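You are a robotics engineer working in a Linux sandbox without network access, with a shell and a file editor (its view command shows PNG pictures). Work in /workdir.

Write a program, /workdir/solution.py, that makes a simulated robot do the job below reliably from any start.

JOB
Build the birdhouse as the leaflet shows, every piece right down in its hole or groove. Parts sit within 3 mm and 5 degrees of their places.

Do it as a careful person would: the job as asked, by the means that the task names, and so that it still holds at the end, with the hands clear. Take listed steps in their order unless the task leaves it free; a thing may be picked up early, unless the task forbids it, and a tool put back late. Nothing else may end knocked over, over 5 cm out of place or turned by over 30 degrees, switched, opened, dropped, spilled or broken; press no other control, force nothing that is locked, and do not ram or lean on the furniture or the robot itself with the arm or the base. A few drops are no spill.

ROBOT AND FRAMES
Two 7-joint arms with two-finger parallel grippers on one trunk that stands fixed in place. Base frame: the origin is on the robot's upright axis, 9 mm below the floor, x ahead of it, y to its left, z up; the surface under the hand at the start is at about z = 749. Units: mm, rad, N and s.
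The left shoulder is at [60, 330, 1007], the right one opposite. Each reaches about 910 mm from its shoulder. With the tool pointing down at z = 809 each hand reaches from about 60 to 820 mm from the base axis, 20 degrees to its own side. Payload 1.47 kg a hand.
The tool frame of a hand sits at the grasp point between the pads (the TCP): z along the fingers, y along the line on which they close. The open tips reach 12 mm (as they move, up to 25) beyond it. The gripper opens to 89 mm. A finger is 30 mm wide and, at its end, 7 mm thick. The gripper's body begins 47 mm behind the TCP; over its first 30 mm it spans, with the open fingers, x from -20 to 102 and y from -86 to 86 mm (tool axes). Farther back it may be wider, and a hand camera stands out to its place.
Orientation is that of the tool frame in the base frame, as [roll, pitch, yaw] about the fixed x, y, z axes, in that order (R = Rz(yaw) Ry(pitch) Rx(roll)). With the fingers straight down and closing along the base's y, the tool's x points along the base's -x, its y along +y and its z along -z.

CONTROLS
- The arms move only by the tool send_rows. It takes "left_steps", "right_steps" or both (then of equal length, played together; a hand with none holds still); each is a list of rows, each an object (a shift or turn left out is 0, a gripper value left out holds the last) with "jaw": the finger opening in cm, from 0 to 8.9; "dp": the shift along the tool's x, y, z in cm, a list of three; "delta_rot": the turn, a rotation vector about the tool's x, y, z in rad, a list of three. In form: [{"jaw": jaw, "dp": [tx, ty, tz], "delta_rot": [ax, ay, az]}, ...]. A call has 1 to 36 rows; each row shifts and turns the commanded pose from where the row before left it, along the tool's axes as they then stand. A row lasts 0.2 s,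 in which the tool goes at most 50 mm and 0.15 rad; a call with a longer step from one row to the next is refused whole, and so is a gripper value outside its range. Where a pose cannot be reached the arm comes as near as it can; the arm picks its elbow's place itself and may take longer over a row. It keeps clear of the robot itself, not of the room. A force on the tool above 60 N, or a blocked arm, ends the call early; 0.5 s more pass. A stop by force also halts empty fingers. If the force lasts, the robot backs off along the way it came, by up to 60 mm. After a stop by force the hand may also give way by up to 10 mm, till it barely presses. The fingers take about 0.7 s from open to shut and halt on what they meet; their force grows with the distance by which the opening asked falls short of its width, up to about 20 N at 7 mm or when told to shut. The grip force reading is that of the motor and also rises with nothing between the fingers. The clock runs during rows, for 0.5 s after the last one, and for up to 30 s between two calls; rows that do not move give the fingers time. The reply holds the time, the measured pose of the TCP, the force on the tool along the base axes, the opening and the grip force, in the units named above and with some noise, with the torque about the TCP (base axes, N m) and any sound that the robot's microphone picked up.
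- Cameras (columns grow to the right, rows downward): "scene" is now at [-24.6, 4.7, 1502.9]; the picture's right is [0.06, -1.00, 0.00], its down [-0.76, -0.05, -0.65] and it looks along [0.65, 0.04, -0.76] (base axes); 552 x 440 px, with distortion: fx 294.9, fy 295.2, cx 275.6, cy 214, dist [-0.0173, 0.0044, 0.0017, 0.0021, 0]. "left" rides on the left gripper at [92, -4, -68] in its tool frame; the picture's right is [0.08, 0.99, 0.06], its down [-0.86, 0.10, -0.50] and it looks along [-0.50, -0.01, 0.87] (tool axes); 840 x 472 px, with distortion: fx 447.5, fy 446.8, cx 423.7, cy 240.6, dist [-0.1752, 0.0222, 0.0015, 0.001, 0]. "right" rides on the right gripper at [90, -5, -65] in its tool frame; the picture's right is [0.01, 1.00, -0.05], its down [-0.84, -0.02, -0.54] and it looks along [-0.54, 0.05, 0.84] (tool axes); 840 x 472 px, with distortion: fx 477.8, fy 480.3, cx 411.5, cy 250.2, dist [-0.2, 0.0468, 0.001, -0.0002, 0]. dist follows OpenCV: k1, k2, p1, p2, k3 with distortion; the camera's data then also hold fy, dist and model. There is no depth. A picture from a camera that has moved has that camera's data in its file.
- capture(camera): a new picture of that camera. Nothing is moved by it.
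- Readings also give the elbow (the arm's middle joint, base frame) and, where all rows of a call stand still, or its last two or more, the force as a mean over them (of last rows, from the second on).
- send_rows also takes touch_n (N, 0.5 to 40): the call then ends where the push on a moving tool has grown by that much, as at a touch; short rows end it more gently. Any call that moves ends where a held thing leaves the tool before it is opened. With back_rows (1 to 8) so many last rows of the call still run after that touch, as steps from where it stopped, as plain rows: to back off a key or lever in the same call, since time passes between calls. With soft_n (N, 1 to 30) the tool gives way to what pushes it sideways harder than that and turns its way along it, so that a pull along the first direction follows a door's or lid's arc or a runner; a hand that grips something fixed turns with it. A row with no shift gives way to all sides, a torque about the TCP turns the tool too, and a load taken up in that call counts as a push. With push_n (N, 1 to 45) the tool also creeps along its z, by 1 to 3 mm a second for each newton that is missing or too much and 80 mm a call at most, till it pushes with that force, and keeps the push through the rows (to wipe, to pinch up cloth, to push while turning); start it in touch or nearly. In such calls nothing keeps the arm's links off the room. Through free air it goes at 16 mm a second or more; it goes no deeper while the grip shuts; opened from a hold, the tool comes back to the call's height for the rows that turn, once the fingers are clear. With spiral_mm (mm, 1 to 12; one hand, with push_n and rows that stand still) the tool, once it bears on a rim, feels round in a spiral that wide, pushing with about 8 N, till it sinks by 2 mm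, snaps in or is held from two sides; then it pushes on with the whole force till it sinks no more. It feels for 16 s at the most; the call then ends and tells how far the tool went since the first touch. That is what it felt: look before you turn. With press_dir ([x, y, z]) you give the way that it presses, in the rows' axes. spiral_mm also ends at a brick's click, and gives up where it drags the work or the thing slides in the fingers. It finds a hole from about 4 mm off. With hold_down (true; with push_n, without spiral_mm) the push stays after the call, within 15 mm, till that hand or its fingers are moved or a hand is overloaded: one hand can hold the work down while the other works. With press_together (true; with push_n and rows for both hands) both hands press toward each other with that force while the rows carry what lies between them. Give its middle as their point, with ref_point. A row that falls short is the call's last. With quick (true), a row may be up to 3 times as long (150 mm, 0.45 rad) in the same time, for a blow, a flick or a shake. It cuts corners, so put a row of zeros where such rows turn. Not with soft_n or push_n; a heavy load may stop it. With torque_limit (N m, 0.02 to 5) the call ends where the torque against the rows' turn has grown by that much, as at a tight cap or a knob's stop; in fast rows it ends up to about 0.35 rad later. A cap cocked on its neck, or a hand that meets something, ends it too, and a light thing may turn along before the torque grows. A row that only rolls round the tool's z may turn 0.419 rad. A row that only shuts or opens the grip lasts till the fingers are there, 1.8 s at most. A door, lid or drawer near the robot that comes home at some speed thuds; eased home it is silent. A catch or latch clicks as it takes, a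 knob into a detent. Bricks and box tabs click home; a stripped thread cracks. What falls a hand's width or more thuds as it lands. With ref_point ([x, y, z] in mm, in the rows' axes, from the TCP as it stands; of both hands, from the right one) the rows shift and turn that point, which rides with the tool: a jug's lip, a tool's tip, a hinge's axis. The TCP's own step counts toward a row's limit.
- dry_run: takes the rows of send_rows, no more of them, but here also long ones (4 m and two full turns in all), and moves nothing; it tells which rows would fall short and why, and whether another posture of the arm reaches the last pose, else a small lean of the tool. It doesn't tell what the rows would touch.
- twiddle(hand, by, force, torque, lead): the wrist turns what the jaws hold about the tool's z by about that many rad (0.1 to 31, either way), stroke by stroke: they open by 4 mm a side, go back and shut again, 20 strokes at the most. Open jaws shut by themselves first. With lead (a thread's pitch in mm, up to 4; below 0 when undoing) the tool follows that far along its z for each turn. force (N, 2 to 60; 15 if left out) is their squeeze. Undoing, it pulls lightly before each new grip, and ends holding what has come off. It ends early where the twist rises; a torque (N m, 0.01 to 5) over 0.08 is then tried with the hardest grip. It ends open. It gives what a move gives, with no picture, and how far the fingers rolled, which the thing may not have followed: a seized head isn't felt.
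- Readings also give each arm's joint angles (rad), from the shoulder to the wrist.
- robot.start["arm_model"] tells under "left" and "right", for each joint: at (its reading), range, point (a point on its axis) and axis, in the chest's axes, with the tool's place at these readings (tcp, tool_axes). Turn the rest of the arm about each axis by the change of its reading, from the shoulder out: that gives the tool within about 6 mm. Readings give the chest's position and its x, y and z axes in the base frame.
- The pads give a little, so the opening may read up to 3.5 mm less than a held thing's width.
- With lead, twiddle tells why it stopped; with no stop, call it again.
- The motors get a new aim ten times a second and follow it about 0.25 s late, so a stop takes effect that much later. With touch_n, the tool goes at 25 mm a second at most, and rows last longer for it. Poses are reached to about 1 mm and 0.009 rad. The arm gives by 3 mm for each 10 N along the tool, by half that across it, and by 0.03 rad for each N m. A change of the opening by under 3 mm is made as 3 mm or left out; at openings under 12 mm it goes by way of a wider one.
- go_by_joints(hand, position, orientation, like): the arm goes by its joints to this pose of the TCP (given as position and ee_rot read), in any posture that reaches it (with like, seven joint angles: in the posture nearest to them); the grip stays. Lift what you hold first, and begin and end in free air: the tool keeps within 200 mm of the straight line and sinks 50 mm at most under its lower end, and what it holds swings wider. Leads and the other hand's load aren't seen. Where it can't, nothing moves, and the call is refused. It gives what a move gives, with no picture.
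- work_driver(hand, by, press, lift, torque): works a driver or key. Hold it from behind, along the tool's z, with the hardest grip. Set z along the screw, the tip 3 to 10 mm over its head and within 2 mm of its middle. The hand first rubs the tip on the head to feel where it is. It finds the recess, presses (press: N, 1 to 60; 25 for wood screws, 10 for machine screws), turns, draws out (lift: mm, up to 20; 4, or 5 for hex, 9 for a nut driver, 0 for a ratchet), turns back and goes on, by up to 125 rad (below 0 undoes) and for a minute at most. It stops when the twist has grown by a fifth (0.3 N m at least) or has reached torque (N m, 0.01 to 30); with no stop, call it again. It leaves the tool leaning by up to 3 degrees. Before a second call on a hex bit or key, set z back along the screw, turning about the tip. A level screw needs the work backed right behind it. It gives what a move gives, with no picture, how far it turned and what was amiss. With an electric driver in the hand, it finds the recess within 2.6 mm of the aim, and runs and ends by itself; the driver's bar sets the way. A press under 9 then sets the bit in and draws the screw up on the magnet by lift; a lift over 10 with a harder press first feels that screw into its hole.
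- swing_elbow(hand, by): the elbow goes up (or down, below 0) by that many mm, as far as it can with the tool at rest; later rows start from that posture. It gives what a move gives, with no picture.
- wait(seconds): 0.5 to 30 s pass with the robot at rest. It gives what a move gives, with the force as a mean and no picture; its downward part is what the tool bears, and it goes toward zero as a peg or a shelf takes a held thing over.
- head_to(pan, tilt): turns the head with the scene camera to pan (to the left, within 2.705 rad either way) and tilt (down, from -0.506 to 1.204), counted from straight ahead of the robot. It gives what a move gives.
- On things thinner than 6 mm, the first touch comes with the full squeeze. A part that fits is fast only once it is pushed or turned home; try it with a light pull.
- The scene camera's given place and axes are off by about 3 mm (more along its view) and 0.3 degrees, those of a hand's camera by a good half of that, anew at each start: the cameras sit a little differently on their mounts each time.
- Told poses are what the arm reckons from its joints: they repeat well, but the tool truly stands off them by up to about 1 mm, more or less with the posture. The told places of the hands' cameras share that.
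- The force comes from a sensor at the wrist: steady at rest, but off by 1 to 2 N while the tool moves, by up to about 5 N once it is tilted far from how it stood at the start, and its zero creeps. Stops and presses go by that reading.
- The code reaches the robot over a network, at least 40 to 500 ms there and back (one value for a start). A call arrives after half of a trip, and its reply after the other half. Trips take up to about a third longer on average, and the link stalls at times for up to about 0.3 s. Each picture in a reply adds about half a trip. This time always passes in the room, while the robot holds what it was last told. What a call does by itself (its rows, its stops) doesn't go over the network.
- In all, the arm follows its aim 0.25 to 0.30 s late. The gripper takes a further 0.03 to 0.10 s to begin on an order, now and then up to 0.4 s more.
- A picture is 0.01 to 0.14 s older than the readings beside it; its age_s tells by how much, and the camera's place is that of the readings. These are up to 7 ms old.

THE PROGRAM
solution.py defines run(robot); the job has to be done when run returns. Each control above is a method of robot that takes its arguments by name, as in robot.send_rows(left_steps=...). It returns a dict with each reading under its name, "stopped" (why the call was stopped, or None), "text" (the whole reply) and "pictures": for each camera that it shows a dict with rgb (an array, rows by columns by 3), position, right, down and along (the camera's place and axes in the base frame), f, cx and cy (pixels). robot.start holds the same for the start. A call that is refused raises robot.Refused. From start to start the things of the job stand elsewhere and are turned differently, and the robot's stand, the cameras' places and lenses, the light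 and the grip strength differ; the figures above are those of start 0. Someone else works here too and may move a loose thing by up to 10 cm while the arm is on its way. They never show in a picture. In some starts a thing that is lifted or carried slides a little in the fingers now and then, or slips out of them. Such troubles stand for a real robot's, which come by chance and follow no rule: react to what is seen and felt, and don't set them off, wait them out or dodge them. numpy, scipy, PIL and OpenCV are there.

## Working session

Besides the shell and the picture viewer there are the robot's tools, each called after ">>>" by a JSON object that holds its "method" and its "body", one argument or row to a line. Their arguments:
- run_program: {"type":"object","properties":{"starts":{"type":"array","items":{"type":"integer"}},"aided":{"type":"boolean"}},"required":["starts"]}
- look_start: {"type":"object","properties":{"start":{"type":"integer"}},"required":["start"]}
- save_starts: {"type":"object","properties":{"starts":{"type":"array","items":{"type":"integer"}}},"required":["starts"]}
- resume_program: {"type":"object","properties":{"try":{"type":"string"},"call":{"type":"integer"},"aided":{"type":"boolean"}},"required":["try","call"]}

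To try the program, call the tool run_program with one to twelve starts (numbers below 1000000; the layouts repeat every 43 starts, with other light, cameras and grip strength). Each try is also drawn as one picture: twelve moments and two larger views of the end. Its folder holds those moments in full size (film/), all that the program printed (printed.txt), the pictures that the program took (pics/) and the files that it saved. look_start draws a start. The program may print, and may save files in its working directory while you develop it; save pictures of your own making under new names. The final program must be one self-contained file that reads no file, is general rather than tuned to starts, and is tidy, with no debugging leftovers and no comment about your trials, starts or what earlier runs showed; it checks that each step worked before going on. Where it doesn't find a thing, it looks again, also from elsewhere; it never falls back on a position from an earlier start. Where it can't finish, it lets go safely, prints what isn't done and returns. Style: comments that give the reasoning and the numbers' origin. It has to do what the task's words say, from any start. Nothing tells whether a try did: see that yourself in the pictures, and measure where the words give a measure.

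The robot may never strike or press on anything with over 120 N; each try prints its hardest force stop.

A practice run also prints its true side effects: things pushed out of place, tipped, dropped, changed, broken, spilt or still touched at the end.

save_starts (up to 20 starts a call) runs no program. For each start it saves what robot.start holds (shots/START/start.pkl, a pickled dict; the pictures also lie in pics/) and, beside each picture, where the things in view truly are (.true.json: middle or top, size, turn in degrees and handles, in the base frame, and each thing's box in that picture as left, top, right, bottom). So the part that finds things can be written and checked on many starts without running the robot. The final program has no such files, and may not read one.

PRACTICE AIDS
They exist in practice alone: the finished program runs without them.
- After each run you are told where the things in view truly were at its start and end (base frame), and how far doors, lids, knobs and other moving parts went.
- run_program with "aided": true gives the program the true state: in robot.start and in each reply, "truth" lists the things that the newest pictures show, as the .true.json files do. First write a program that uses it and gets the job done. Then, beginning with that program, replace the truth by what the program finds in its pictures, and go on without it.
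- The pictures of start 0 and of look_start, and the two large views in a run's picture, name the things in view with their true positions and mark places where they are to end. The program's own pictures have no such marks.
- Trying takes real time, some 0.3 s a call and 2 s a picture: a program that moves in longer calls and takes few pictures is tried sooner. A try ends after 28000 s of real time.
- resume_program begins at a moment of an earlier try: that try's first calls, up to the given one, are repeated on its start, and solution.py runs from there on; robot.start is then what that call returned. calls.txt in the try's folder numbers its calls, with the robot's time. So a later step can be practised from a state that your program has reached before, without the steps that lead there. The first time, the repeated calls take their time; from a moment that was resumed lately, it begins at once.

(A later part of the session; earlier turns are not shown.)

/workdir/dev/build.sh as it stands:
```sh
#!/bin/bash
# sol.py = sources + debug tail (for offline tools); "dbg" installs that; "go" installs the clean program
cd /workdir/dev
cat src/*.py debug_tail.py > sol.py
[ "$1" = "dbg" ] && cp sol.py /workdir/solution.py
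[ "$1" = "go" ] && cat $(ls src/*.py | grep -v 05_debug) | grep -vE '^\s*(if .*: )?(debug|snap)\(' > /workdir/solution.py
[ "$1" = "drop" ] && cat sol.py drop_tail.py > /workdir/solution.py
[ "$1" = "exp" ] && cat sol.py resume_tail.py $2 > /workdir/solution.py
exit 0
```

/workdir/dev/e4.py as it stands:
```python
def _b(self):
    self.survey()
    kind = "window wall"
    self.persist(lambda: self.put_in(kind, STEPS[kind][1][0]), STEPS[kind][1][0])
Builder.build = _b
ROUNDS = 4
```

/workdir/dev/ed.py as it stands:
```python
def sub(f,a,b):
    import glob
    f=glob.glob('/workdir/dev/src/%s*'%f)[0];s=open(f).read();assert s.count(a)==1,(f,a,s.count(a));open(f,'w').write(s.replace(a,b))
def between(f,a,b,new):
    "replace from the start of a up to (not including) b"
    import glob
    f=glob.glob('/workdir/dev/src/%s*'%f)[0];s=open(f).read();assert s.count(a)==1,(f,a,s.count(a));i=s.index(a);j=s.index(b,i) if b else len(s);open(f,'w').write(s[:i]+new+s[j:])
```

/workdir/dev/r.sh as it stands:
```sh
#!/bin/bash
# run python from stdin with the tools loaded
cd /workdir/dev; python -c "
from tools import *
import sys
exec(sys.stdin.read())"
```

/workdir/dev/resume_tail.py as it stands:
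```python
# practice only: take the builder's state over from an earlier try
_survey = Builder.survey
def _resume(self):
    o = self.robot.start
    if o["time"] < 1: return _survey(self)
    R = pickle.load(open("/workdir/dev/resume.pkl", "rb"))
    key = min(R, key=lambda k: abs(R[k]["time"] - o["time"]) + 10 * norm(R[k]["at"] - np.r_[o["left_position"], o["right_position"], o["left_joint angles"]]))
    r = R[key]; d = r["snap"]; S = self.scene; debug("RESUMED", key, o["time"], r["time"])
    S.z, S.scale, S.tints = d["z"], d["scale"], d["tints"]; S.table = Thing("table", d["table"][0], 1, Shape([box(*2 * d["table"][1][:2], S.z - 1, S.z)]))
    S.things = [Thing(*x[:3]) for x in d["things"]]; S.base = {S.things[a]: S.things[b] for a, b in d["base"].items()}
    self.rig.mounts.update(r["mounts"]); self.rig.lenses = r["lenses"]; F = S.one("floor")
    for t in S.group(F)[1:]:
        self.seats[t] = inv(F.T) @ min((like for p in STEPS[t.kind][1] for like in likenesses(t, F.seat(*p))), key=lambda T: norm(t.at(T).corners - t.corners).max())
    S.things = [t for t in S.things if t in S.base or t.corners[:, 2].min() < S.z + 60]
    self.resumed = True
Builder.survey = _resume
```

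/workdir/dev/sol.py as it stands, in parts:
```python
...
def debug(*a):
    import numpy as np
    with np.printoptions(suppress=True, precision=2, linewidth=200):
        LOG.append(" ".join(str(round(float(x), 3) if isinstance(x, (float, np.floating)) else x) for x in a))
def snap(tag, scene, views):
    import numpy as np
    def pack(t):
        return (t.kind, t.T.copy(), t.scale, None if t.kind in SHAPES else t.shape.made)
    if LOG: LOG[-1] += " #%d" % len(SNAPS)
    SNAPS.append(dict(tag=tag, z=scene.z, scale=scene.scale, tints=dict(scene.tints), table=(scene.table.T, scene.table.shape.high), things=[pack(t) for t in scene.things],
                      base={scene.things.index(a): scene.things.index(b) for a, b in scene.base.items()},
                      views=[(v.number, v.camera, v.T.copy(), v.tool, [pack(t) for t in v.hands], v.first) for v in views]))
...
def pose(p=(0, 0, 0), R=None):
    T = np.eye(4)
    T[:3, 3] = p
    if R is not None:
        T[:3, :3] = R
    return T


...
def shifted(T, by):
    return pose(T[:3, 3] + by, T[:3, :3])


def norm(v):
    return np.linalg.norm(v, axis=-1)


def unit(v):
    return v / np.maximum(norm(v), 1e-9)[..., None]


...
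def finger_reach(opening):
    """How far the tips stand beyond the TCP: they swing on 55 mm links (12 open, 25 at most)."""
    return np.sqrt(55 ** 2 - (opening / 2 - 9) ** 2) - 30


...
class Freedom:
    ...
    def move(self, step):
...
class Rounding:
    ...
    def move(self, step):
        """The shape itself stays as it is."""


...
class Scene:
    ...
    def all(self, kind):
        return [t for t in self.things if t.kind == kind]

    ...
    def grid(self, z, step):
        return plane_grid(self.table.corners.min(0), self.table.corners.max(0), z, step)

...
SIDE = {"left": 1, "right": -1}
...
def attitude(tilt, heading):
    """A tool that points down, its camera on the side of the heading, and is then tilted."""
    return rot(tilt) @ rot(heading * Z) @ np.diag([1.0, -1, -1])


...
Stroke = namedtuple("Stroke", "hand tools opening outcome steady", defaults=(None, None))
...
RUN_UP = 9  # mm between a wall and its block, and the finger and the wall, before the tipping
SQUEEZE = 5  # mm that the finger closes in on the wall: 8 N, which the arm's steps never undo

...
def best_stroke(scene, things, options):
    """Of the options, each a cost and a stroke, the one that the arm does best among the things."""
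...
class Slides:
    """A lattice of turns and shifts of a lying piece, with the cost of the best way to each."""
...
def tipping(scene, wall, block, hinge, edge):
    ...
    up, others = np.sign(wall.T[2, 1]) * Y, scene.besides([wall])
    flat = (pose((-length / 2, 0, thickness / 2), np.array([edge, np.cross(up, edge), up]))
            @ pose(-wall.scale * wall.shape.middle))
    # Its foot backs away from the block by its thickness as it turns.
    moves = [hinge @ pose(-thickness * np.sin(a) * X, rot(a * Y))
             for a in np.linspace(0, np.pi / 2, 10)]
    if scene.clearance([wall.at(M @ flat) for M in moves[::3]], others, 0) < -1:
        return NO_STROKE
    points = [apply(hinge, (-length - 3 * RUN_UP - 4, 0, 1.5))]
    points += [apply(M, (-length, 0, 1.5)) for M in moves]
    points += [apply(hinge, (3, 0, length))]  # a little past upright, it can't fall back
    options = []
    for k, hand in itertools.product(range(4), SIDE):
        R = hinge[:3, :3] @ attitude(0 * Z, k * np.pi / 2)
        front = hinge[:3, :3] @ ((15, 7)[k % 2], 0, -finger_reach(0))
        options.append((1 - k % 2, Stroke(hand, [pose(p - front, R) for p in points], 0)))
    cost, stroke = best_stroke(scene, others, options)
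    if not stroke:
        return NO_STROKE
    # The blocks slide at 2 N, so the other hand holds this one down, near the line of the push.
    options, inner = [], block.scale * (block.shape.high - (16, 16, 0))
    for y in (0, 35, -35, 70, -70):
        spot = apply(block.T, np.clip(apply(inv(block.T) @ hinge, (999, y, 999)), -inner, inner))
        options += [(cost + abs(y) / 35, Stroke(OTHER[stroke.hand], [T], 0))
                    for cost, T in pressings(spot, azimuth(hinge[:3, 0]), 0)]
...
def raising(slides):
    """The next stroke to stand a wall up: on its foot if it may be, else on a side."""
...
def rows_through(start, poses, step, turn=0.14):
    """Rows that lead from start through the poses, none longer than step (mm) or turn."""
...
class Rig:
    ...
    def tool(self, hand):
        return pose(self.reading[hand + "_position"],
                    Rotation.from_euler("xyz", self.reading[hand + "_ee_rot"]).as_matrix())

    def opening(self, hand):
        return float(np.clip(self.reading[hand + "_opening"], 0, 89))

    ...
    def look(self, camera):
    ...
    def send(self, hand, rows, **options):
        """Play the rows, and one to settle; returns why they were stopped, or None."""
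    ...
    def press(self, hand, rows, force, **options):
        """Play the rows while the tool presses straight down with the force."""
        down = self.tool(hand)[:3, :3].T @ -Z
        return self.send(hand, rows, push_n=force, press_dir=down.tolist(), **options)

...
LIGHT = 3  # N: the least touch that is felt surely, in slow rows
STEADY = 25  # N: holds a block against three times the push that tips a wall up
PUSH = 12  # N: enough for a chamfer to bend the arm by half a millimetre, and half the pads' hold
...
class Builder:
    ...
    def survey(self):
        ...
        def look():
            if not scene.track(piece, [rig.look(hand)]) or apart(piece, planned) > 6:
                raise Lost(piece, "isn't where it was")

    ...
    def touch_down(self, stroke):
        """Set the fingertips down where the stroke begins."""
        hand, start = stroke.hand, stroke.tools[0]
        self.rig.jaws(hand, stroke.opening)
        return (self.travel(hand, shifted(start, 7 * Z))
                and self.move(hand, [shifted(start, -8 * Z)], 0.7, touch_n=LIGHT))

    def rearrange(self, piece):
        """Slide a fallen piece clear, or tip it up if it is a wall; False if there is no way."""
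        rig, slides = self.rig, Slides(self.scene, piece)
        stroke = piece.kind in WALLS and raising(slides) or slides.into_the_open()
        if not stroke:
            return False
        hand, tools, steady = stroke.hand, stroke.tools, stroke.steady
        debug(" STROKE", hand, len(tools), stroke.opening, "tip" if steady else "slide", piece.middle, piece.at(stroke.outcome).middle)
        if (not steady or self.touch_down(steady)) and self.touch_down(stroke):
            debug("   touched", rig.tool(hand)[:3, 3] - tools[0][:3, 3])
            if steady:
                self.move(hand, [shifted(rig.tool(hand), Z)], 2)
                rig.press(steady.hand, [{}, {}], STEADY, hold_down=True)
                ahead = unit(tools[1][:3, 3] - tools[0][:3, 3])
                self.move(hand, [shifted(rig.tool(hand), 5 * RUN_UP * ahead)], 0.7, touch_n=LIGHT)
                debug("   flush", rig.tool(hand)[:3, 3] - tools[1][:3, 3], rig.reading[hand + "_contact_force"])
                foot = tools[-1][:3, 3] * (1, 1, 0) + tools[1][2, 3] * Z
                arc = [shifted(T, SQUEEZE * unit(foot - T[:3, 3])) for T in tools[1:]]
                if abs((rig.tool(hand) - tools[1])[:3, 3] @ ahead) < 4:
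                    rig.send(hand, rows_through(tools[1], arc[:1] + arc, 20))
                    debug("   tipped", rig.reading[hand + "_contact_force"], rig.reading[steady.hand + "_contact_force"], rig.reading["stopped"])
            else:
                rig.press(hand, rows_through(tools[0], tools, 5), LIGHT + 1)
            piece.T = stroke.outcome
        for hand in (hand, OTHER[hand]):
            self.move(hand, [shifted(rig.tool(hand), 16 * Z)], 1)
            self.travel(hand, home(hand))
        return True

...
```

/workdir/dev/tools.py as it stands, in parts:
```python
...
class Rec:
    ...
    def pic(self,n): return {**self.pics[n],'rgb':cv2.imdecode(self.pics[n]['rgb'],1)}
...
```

>>> {"method": "resume_program", "body": {
  "try": "026_start21",
  "call": 431,
  "aided": true
}}

```text
start 21: the program ran to its end; ended at 1444 s after 191 calls; force stops 0; side effects: house wall was dropped, not set down; picture: runs/028_start21/film.png
truly, at the start (base frame, mm): birdhouse floor middle [559.0, 13.0, 761.0], turned -172.0 degrees; grooved corner post middle [626.0, -154.0, 819.0], turned 104.0 degrees; grooved corner post middle [642.0, -215.0, 819.0], turned 104.0 degrees; grooved corner post middle [658.0, -277.0, 819.0], turned 104.0 degrees; grooved corner post middle [674.0, -339.0, 819.0], turned 104.0 degrees; pink door wall middle [676.0, 345.0, 807.0], turned 63.0 degrees; cream window wall middle [753.0, 305.0, 807.0], turned -117.0 degrees; green plain wall middle [619.0, 236.0, 807.0], turned -117.0 degrees; cream window wall middle [696.0, 196.0, 807.0], turned 63.0 degrees; picket fence middle [549.0, -183.0, 785.0], turned 104.0 degrees; picket fence middle [593.0, -351.0, 785.0], turned 104.0 degrees; yellow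 perch middle [801.0, -375.0, 777.0], turned 111.0 degrees; pine ceiling board middle [425.0, -352.0, 766.0], turned 69.0 degrees; blue roof middle [489.0, 253.0, 792.0], turned 57.0 degrees; red chimney middle [691.0, -436.0, 772.0], turned 96.0 degrees; post block middle [608.0, -257.0, 762.0], turned -76.0 degrees
truly, at the end (base frame, mm): birdhouse floor middle [572.0, 9.0, 761.0], turned -172.0 degrees; grooved corner post middle [620.0, 44.0, 817.0], turned 98.0 degrees; grooved corner post middle [516.0, 29.0, 817.0], turned -172.0 degrees; grooved corner post middle [636.0, -61.0, 817.0], turned -172.0 degrees; grooved corner post middle [531.0, -76.0, 817.0], turned -172.0 degrees; pink door wall middle [676.0, 345.0, 807.0], turned 63.0 degrees; cream window wall middle [436.0, -26.0, 753.0], turned 98.0 degrees; green plain wall middle [615.0, 237.0, 807.0], turned -117.0 degrees; cream window wall middle [696.0, 196.0, 807.0], turned 63.0 degrees; picket fence middle [549.0, -183.0, 785.0], turned 105.0 degrees; picket fence middle [592.0, -351.0, 785.0], turned 105.0 degrees; yellow perch middle [801.0, -375.0, 777.0], turned 111.0 degrees; pine ceiling board middle [425.0, -352.0, 766.0], turned 69.0 degrees; blue roof middle [489.0, 253.0, 792.0], turned 57.0 degrees; red chimney middle [691.0, -436.0, 772.0], turned 96.0 degrees
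Stopped, as too many tries have failed. Not built in: plain wall, window wall, door wall, perch, fence, ceiling, roof, chimney.
cpu 57 pics 20 calls 191
```

```bash
cd /workdir/dev; grep -v "track " ../runs/028_start21/log.txt
```

```text
RESUMED 026:21:17 883.5 883.5
 STROKE right 12 0 tip [418.57 -25.36 752.95] [467.8  -18.69 796.85]
   touched [ 0.1  -0.41 -0.95]
   flush [ 0.8  -0.18  0.65] [-0.2, 0.0, -0.1]
   tipped [-0.2, 0.2, -0.2] [-2.7, 2.6, 24.0] None
   FIND window wall [467.8  -18.69 796.85] #0
   refound window wall 0.736 [425.32 -24.64 753.09] 1.561 free 0.736 [425.32 -24.64 753.09] 1.561 #8
 STROKE right 12 0 tip [425.32 -24.64 753.09] [471.57 -20.38 796.85]
   touched [-0.01  0.58 -0.95]
   flush [0.99 1.43 0.55] [-0.6, -0.4, -0.1]
   tipped [0.0, 0.0, -0.2] [-2.0, 2.0, 24.2] None
   FIND window wall [471.57 -20.38 796.85]
   TRUTH MOVED birdhouse floor [ 4. -1.  0.] #9
   refound window wall 0.713 [429.65 -24.99 753.31] 1.558 free 0.714 [429.65 -24.99 753.32] 1.558 #17
 STROKE right 12 0 tip [429.65 -24.99 753.31] [475.47 -22.21 796.85]
   touched [-0.05 -0.55 -0.95]
   flush [ 0.86 -0.45  0.75] [-0.3, -0.3, -0.2]
   tipped [-0.4, -0.2, -0.5] [-4.8, 4.0, 24.6] None
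   FIND window wall [475.47 -22.21 796.85]
   TRUTH MOVED birdhouse floor [ 4. -2.  0.] #18
   refound window wall 0.711 [433.14 -25.61 753.09] 1.559 free 0.712 [433.13 -25.61 753.1 ] 1.559 #26
 STROKE right 12 0 tip [433.14 -25.61 753.09] [478.53 -23.32 796.85]
   touched [ 0.65  0.81 -0.85]
   flush [1.68 0.85 0.45] [-0.6, -0.2, -0.1]
   tipped [-0.2, -0.1, -0.3] [-3.9, 3.5, 24.4] None
   FIND window wall [478.53 -23.32 796.85] #27
   refound window wall 0.724 [435.21 -25.82 753.12] 1.56 free 0.724 [435.21 -25.82 753.12] 1.56 #35
GAVE UP too many tries have failed
```

```bash
cd /workdir/dev; cp -r src src_028; python - <<'E'
from ed import *
sub('65','SQUEEZE = 5','SQUEEZE = 4')
sub('65','(-length - 3 * RUN_UP - 4, 0, 1.5)','(-length - 3 * RUN_UP - 4, 0, 2.2)')
sub('65','(-length, 0, 1.5)','(-length, 0, 2.2)')
between('65','    for k, hand in itertools.product(range(4), SIDE):','    cost, stroke = best_stroke(scene, others','''    for side, hand in itertools.product((1, -1), SIDE):
        R = hinge[:3, :3] @ attitude(-0.25 * Y, side * np.pi / 2)
        front = R @ (0, -side * 18, finger_reach(36))
        options.append((0, Stroke(hand, [pose(p - front, R) for p in points], 36)))
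''')
between('80','                    rig.send(hand, rows_through(tools[1], arc[:1]','            else:\n                rig.press(hand, rows','''                    way = [tools[1]] + arc
                    for i in range(len(way) - 1):
                        rig.send(hand, rows_through(way[i], way[i + 1:i + 2], 9))
                        debug("   tipped", i, rig.reading[hand + "_contact_force"], rig.opening(hand), rig.tool(hand)[:3, 3] - way[i + 1][:3, 3], rig.reading[steady.hand + "_contact_force"], rig.reading["stopped"])
                        if i in (0, 2, 3, 4, 7, 10): snap("tip", self.scene, [rig.look(hand)])
''')
sub('80','rig.press(steady.hand, [{}, {}], STEADY, hold_down=True)','''holder = rig.tool(steady.hand)
                self.move(steady.hand, [shifted(holder, -0.15 * STEADY * (Z + holder[2, 2] * holder[:3, 2]))], 2)''')
sub('80','STEADY = 25','STEADY = 35')
E
sed -i 's/ROUNDS = 4/ROUNDS = 2/' e4.py; ./build.sh exp e4.py; ./r.sh <<'E'
R=attitude(-0.25*Y,np.pi/2);print(R,R@(0,-18,25))
E
```

```text
[[ 0.    0.97  0.25]
 [ 1.   -0.    0.  ]
 [ 0.    0.25 -0.97]] [-11.26   0.   -28.68]
```

>>> {"method": "resume_program", "body": {
  "try": "026_start21",
  "call": 431,
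  "aided": true
}}

```text
start 21: the program ran to its end; ended at 1151 s after 91 calls; force stops 0; side effects: house wall was dropped, not set down; picture: runs/029_start21/film.png
truly, at the start (base frame, mm): birdhouse floor middle [559.0, 13.0, 761.0], turned -172.0 degrees; grooved corner post middle [626.0, -154.0, 819.0], turned 104.0 degrees; grooved corner post middle [642.0, -215.0, 819.0], turned 104.0 degrees; grooved corner post middle [658.0, -277.0, 819.0], turned 104.0 degrees; grooved corner post middle [674.0, -339.0, 819.0], turned 104.0 degrees; pink door wall middle [676.0, 345.0, 807.0], turned 63.0 degrees; cream window wall middle [753.0, 305.0, 807.0], turned -117.0 degrees; green plain wall middle [619.0, 236.0, 807.0], turned -117.0 degrees; cream window wall middle [696.0, 196.0, 807.0], turned 63.0 degrees; picket fence middle [549.0, -183.0, 785.0], turned 104.0 degrees; picket fence middle [593.0, -351.0, 785.0], turned 104.0 degrees; yellow perch middle [801.0, -375.0, 777.0], turned 111.0 degrees; pine ceiling board middle [425.0, -352.0, 766.0], turned 69.0 degrees; blue roof middle [489.0, 253.0, 792.0], turned 57.0 degrees; red chimney middle [691.0, -436.0, 772.0], turned 96.0 degrees; post block middle [608.0, -257.0, 762.0], turned -76.0 degrees
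truly, at the end (base frame, mm): birdhouse floor middle [559.0, 13.0, 761.0], turned -172.0 degrees; grooved corner post middle [608.0, 49.0, 817.0], turned 98.0 degrees; grooved corner post middle [503.0, 34.0, 817.0], turned -172.0 degrees; grooved corner post middle [622.0, -56.0, 817.0], turned -172.0 degrees; grooved corner post middle [517.0, -71.0, 817.0], turned -172.0 degrees; pink door wall middle [676.0, 345.0, 807.0], turned 63.0 degrees; cream window wall middle [419.0, -26.0, 753.0], turned 93.0 degrees; green plain wall middle [615.0, 237.0, 807.0], turned -117.0 degrees; cream window wall middle [696.0, 196.0, 807.0], turned 63.0 degrees; picket fence middle [549.0, -183.0, 785.0], turned 105.0 degrees; picket fence middle [592.0, -351.0, 785.0], turned 105.0 degrees; yellow perch middle [801.0, -375.0, 777.0], turned 111.0 degrees; pine ceiling board middle [425.0, -352.0, 766.0], turned 69.0 degrees; blue roof middle [489.0, 253.0, 792.0], turned 57.0 degrees; red chimney middle [691.0, -436.0, 772.0], turned 96.0 degrees
Stopped, as too many tries have failed. Not built in: plain wall, window wall, door wall, perch, fence, ceiling, roof, chimney.
cpu 29 pics 10 calls 91
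```

```bash
cd /workdir/dev; grep -v "track " ../runs/029_start21/log.txt
```

```text
RESUMED 026:21:17 883.5 883.5
 STROKE right 12 36 tip [418.57 -25.36 752.95] [467.8  -18.69 796.85]
   touched [-0.26 -0.45 -0.05]
   flush [-7.87 -1.92 -0.25] [-0.3, -0.3, 0.0]
   FIND window wall [467.8  -18.69 796.85] #0
   refound window wall 0.739 [418.57 -25.33 753.26] 1.561 free 0.739 [418.57 -25.34 753.27] 1.561 #8
 STROKE right 12 36 tip [418.57 -25.33 753.26] [467.69 -18.85 796.85]
   touched [ 0.15  0.73 -0.15]
   flush [-8.76 -0.95 -0.05] [0.0, -0.3, 0.4]
   FIND window wall [467.69 -18.85 796.85] #9
   refound window wall 0.736 [418.63 -25.28 753.2 ] 1.562 free 0.735 [418.63 -25.28 753.21] 1.562 #17
GAVE UP too many tries have failed
```

```bash
cd /workdir/dev; cat > e5.py <<'E'
def _b(self):
    self.survey()
    rig, scene = self.rig, self.scene
    piece = [t for t in scene.all("window wall") if t not in scene.base][0]
    stroke = raising(Slides(scene, piece))
    hand, tools, steady = stroke.hand, stroke.tools, stroke.steady
    self.touch_down(steady); self.touch_down(stroke)
    dz = rig.tool(hand)[2, 3] - tools[0][2, 3] + 1.0
    tools = [shifted(T, dz * Z) for T in tools]
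    holder = rig.tool(steady.hand)
    self.move(steady.hand, [shifted(holder, -0.15 * STEADY * (Z + holder[2, 2] * holder[:3, 2]))], 2)
    self.move(hand, [shifted(tools[0], 8 * Z)], 5)
    foot = tools[-2][:3, 3] * (1, 1, 0) + tools[1][2, 3] * Z
    for trial, want in enumerate((4, 2.5, 6)):
        at = rig.tool(hand); zero = np.array(rig.reading[hand + "_contact_force"])
        rig.send(hand, rows_through(at, tools[:2], 4)); at = tools[1]
        squeeze = 1
        for i, T in enumerate([tools[1]] * 3 + tools[1:]):
            way = unit(foot - T[:3, 3])
            to = shifted(T, squeeze * way)
            rig.send(hand, rows_through(at, [to], 6)); at = to
            F = np.array(rig.reading[hand + "_contact_force"]) - zero
            debug("   tipped", i - 3, squeeze, F, rig.opening(hand), rig.tool(hand)[:3, 3] - T[:3, 3], rig.reading[steady.hand + "_contact_force"], rig.reading["stopped"])
            squeeze += np.clip(0.4 * (want + F @ way), -1, 1) * (i < 3 or norm(F) > 0.6)
            if trial == 0 and i - 3 in (0, 2, 3, 4, 7, 10): snap("tip", scene, [rig.look(hand)])
        self.move(hand, [shifted(rig.tool(hand), 15 * Z)], 1)
        snap("tip", scene, [rig.look(hand)])
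        self.move(hand, [shifted(tools[0], 115 * Z)], 20)
        snap("tip", scene, [rig.look(hand)])
        self.move(hand, [shifted(tools[0], 8 * Z)], 20)
Builder.build = _b
Builder.withdraw = lambda self: None
E
./build.sh exp e5.py
```

```text
(no output)
```

>>> {"method": "resume_program", "body": {
  "try": "026_start21",
  "call": 431,
  "aided": true
}}

```text
start 21: the program ran to its end; ended at 1024 s after 79 calls; force stops 0; side effects: house floor is still touched; house wall was dropped, not set down; picture: runs/030_start21/film.png
truly, at the start (base frame, mm): birdhouse floor middle [559.0, 13.0, 761.0], turned -172.0 degrees; grooved corner post middle [626.0, -154.0, 819.0], turned 104.0 degrees; grooved corner post middle [642.0, -215.0, 819.0], turned 104.0 degrees; grooved corner post middle [658.0, -277.0, 819.0], turned 104.0 degrees; grooved corner post middle [674.0, -339.0, 819.0], turned 104.0 degrees; pink door wall middle [676.0, 345.0, 807.0], turned 63.0 degrees; cream window wall middle [753.0, 305.0, 807.0], turned -117.0 degrees; green plain wall middle [619.0, 236.0, 807.0], turned -117.0 degrees; cream window wall middle [696.0, 196.0, 807.0], turned 63.0 degrees; picket fence middle [549.0, -183.0, 785.0], turned 104.0 degrees; picket fence middle [593.0, -351.0, 785.0], turned 104.0 degrees; yellow perch middle [801.0, -375.0, 777.0], turned 111.0 degrees; pine ceiling board middle [425.0, -352.0, 766.0], turned 69.0 degrees; blue roof middle [489.0, 253.0, 792.0], turned 57.0 degrees; red chimney middle [691.0, -436.0, 772.0], turned 96.0 degrees; post block middle [608.0, -257.0, 762.0], turned -76.0 degrees
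truly, at the end (base frame, mm): birdhouse floor middle [559.0, 13.0, 760.0], turned -172.0 degrees; grooved corner post middle [608.0, 48.0, 817.0], turned 98.0 degrees; grooved corner post middle [504.0, 34.0, 817.0], turned -172.0 degrees; grooved corner post middle [623.0, -57.0, 817.0], turned -172.0 degrees; grooved corner post middle [518.0, -71.0, 817.0], turned -173.0 degrees; pink door wall middle [676.0, 345.0, 807.0], turned 63.0 degrees; cream window wall middle [478.0, -19.0, 794.0], turned 98.0 degrees; green plain wall middle [615.0, 237.0, 807.0], turned -117.0 degrees; cream window wall middle [696.0, 196.0, 807.0], turned 63.0 degrees; picket fence middle [549.0, -183.0, 785.0], turned 105.0 degrees; yellow perch middle [801.0, -375.0, 777.0], turned 111.0 degrees; pine ceiling board middle [425.0, -352.0, 766.0], turned 69.0 degrees; blue roof middle [489.0, 253.0, 792.0], turned 57.0 degrees; birdhouse leaflet middle [879.0, 23.0, 875.0], turned -106.0 degrees; wall block middle [686.0, 270.0, 762.0], turned -117.0 degrees; post block middle [608.0, -257.0, 762.0], turned -75.0 degrees
The birdhouse is built.
cpu 5 pics 12 calls 79
```

```bash
cd /workdir/dev; grep -v "track " ../runs/030_start21/log.txt; ./r.sh <<'E'
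r=Rec(21,'030')
grid([cv2.resize(r.pic(d['views'][0][0])['rgb'],None,fx=.5,fy=.5,interpolation=cv2.INTER_AREA) for d in r.snaps],4)
E
```

```text
RESUMED 026:21:17 883.5 883.5
   tipped -3 1 [-1.6 -0.1  0.2] 36.0 [-0.07  0.88 -0.2 ] [-3.4, 4.3, 12.5] None
   tipped -2 1.961 [-3.3 -0.5  0.7] 36.3 [ 0.43  0.88 -0.2 ] [-2.9, 4.0, 12.3] None
   tipped -1 2.226 [-3.4 -0.6  0.8] 36.3 [ 0.43  0.88 -0.2 ] [-2.7, 4.0, 12.3] None
   tipped 0 2.446 [-3.4 -0.6  0.9] 36.3 [ 0.43  0.88 -0.2 ] [-2.7, 4.0, 12.2] None #0
   tipped 1 2.665 [-2.9 -0.2  0. ] 36.3 [ 1.12  0.56 -1.02] [-1.5, 2.9, 13.1] None
   tipped 2 3.124 [-3.1  0.1  0.7] 36.3 [ 1.38  0.26 -2.16] [-1.4, 2.8, 12.9] None #1
   tipped 3 3.481 [-2.4  0.1  1.3] 36.3 [ 1.73  1.27 -1.67] [-1.1, 2.7, 12.8] None #2
   tipped 4 4.002 [-3.2 -0.7  2.6] 36.3 [ 2.25  0.94 -1.57] [-0.7, 2.5, 12.6] None #3
   tipped 5 3.933 [-3.4 -0.2  3.5] 36.3 [ 1.92  1.19 -1.78] [-0.6, 2.4, 12.6] None
   tipped 6 3.588 [-2.1 -0.4  3.1] 36.0 [ 1.38  1.27 -1.53] [-0.6, 2.2, 12.5] None
   tipped 7 3.687 [-1.5 -0.6  4.8] 36.0 [ 1.82  1.35 -0.56] [-0.6, 2.4, 12.5] None #4
   tipped 8 3.268 [-1.5 -0.4  5.6] 36.0 [1.58 1.27 0.23] [-0.5, 2.2, 12.5] None
   tipped 9 2.555 [-0.4  0.8  3.3] 36.0 [ 0.74  1.11 -0.32] [-0.6, 2.3, 12.4] None
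   tipped 10 2.835 [-0.1 -0.2  0.3] 35.7 [ 0.14  0.51 -3.32] [-0.3, 2.1, 12.2] None #5 #6 #7
   tipped -3 1 [ 0.  -0.2  0. ] 35.7 [ 0.93 -0.02 -0.5 ] [-0.8, 2.5, 12.5] None
   tipped -2 1.989 [ 0.  -0.3  0. ] 35.7 [ 2.53  0.08 -0.4 ] [-0.8, 2.5, 12.6] None
   tipped -1 2.972 [-0.2  0.   0.1] 35.7 [3.23 0.08 0.1 ] [-0.8, 2.5, 12.4] None
   tipped 0 3.893 [-0.2 -0.2 -0.1] 35.7 [3.93 0.18 0.1 ] [-0.8, 2.4, 12.5] None
   tipped 1 3.893 [ 0.  -0.3  0.1] 35.7 [ 3.72 -0.04 -1.72] [-0.8, 2.5, 12.6] None
   tipped 2 3.893 [ 0.2 -0.2  0. ] 35.7 [ 3.98  0.66 -1.36] [-0.6, 2.4, 12.5] None
   tipped 3 3.893 [ 0.  -0.5  0. ] 35.7 [ 3.63  0.37 -2.77] [-0.7, 2.6, 12.5] None
   tipped 4 3.893 [-0.1 -0.2 -0.2] 35.7 [ 2.85  0.64 -2.47] [-0.8, 2.5, 12.5] None
   tipped 5 3.893 [-0.1 -0.1 -0.3] 35.7 [ 3.12  0.49 -3.58] [-0.8, 2.5, 12.6] None
   tipped 6 3.893 [-0.1 -0.1 -0.2] 35.7 [ 2.08 -0.23 -4.13] [-0.7, 2.5, 12.5] None
   tipped 7 3.893 [-0.1  0.  -0.1] 35.7 [ 2.12 -0.15 -4.36] [-0.8, 2.3, 12.4] None
   tipped 8 3.893 [ 0.1  0.  -0.3] 35.7 [ 0.58 -0.03 -4.47] [-0.7, 2.4, 12.5] None
   tipped 9 3.893 [-0.1  0.1  0. ] 35.7 [ 0.94 -0.69 -4.42] [-0.7, 2.5, 12.5] None
   tipped 10 3.893 [0.3 0.  0. ] 35.7 [ 0.04  0.01 -4.52] [-0.6, 2.5, 12.5] None #8 #9
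   tipped -3 1 [-0.1  0.3  0. ] 35.7 [1.33 0.28 0.7 ] [-0.7, 2.5, 12.4] None
   tipped -2 2.0 [-0.2  0.1  0.4] 35.7 [ 1.83 -0.02  0.8 ] [-0.6, 2.4, 12.4] None
   tipped -1 3.0 [-0.2  0.1  0.1] 35.7 [2.83 1.38 0.4 ] [-0.7, 2.5, 12.4] None
   tipped 0 4.0 [0.  0.1 0.1] 35.7 [4.83 1.18 0.9 ] [-0.8, 2.4, 12.7] None
   tipped 1 4.0 [ 0.2  0.2 -0.1] 35.7 [ 4.02  1.26 -0.32] [-0.8, 2.6, 12.5] None
   tipped 2 4.0 [0.  0.3 0.1] 35.7 [ 4.78  0.96 -0.96] [-0.8, 2.4, 12.6] None
   tipped 3 4.0 [-0.2  0.  -0.2] 35.7 [ 3.73  0.97 -1.67] [-0.7, 2.4, 12.5] None
   tipped 4 4.0 [-0.1  0.3 -0.3] 35.7 [ 3.55  0.54 -1.87] [-0.7, 2.5, 12.5] None
   tipped 5 4.0 [-0.1  0.1 -0.3] 35.7 [ 2.82  0.59 -2.98] [-0.8, 2.4, 12.5] None
   tipped 6 4.0 [-0.2  0.2 -0.1] 35.7 [ 2.08  0.47 -2.83] [-0.9, 2.5, 12.4] None
   tipped 7 4.0 [-0.1  0.2  0. ] 35.7 [ 2.42  0.45 -3.46] [-0.7, 2.4, 12.5] None
   tipped 8 4.0 [-0.2  0.   0.1] 35.7 [ 1.68 -0.13 -4.07] [-0.7, 2.5, 12.4] None
   tipped 9 4.0 [-0.2 -0.1 -0.1] 35.7 [ 0.14 -0.29 -3.92] [-0.7, 2.6, 12.4] None
   tipped 10 4.0 [-0.1  0.  -0.1] 35.7 [ 0.44  0.41 -4.22] [-0.8, 2.5, 12.4] None #10 #11
```

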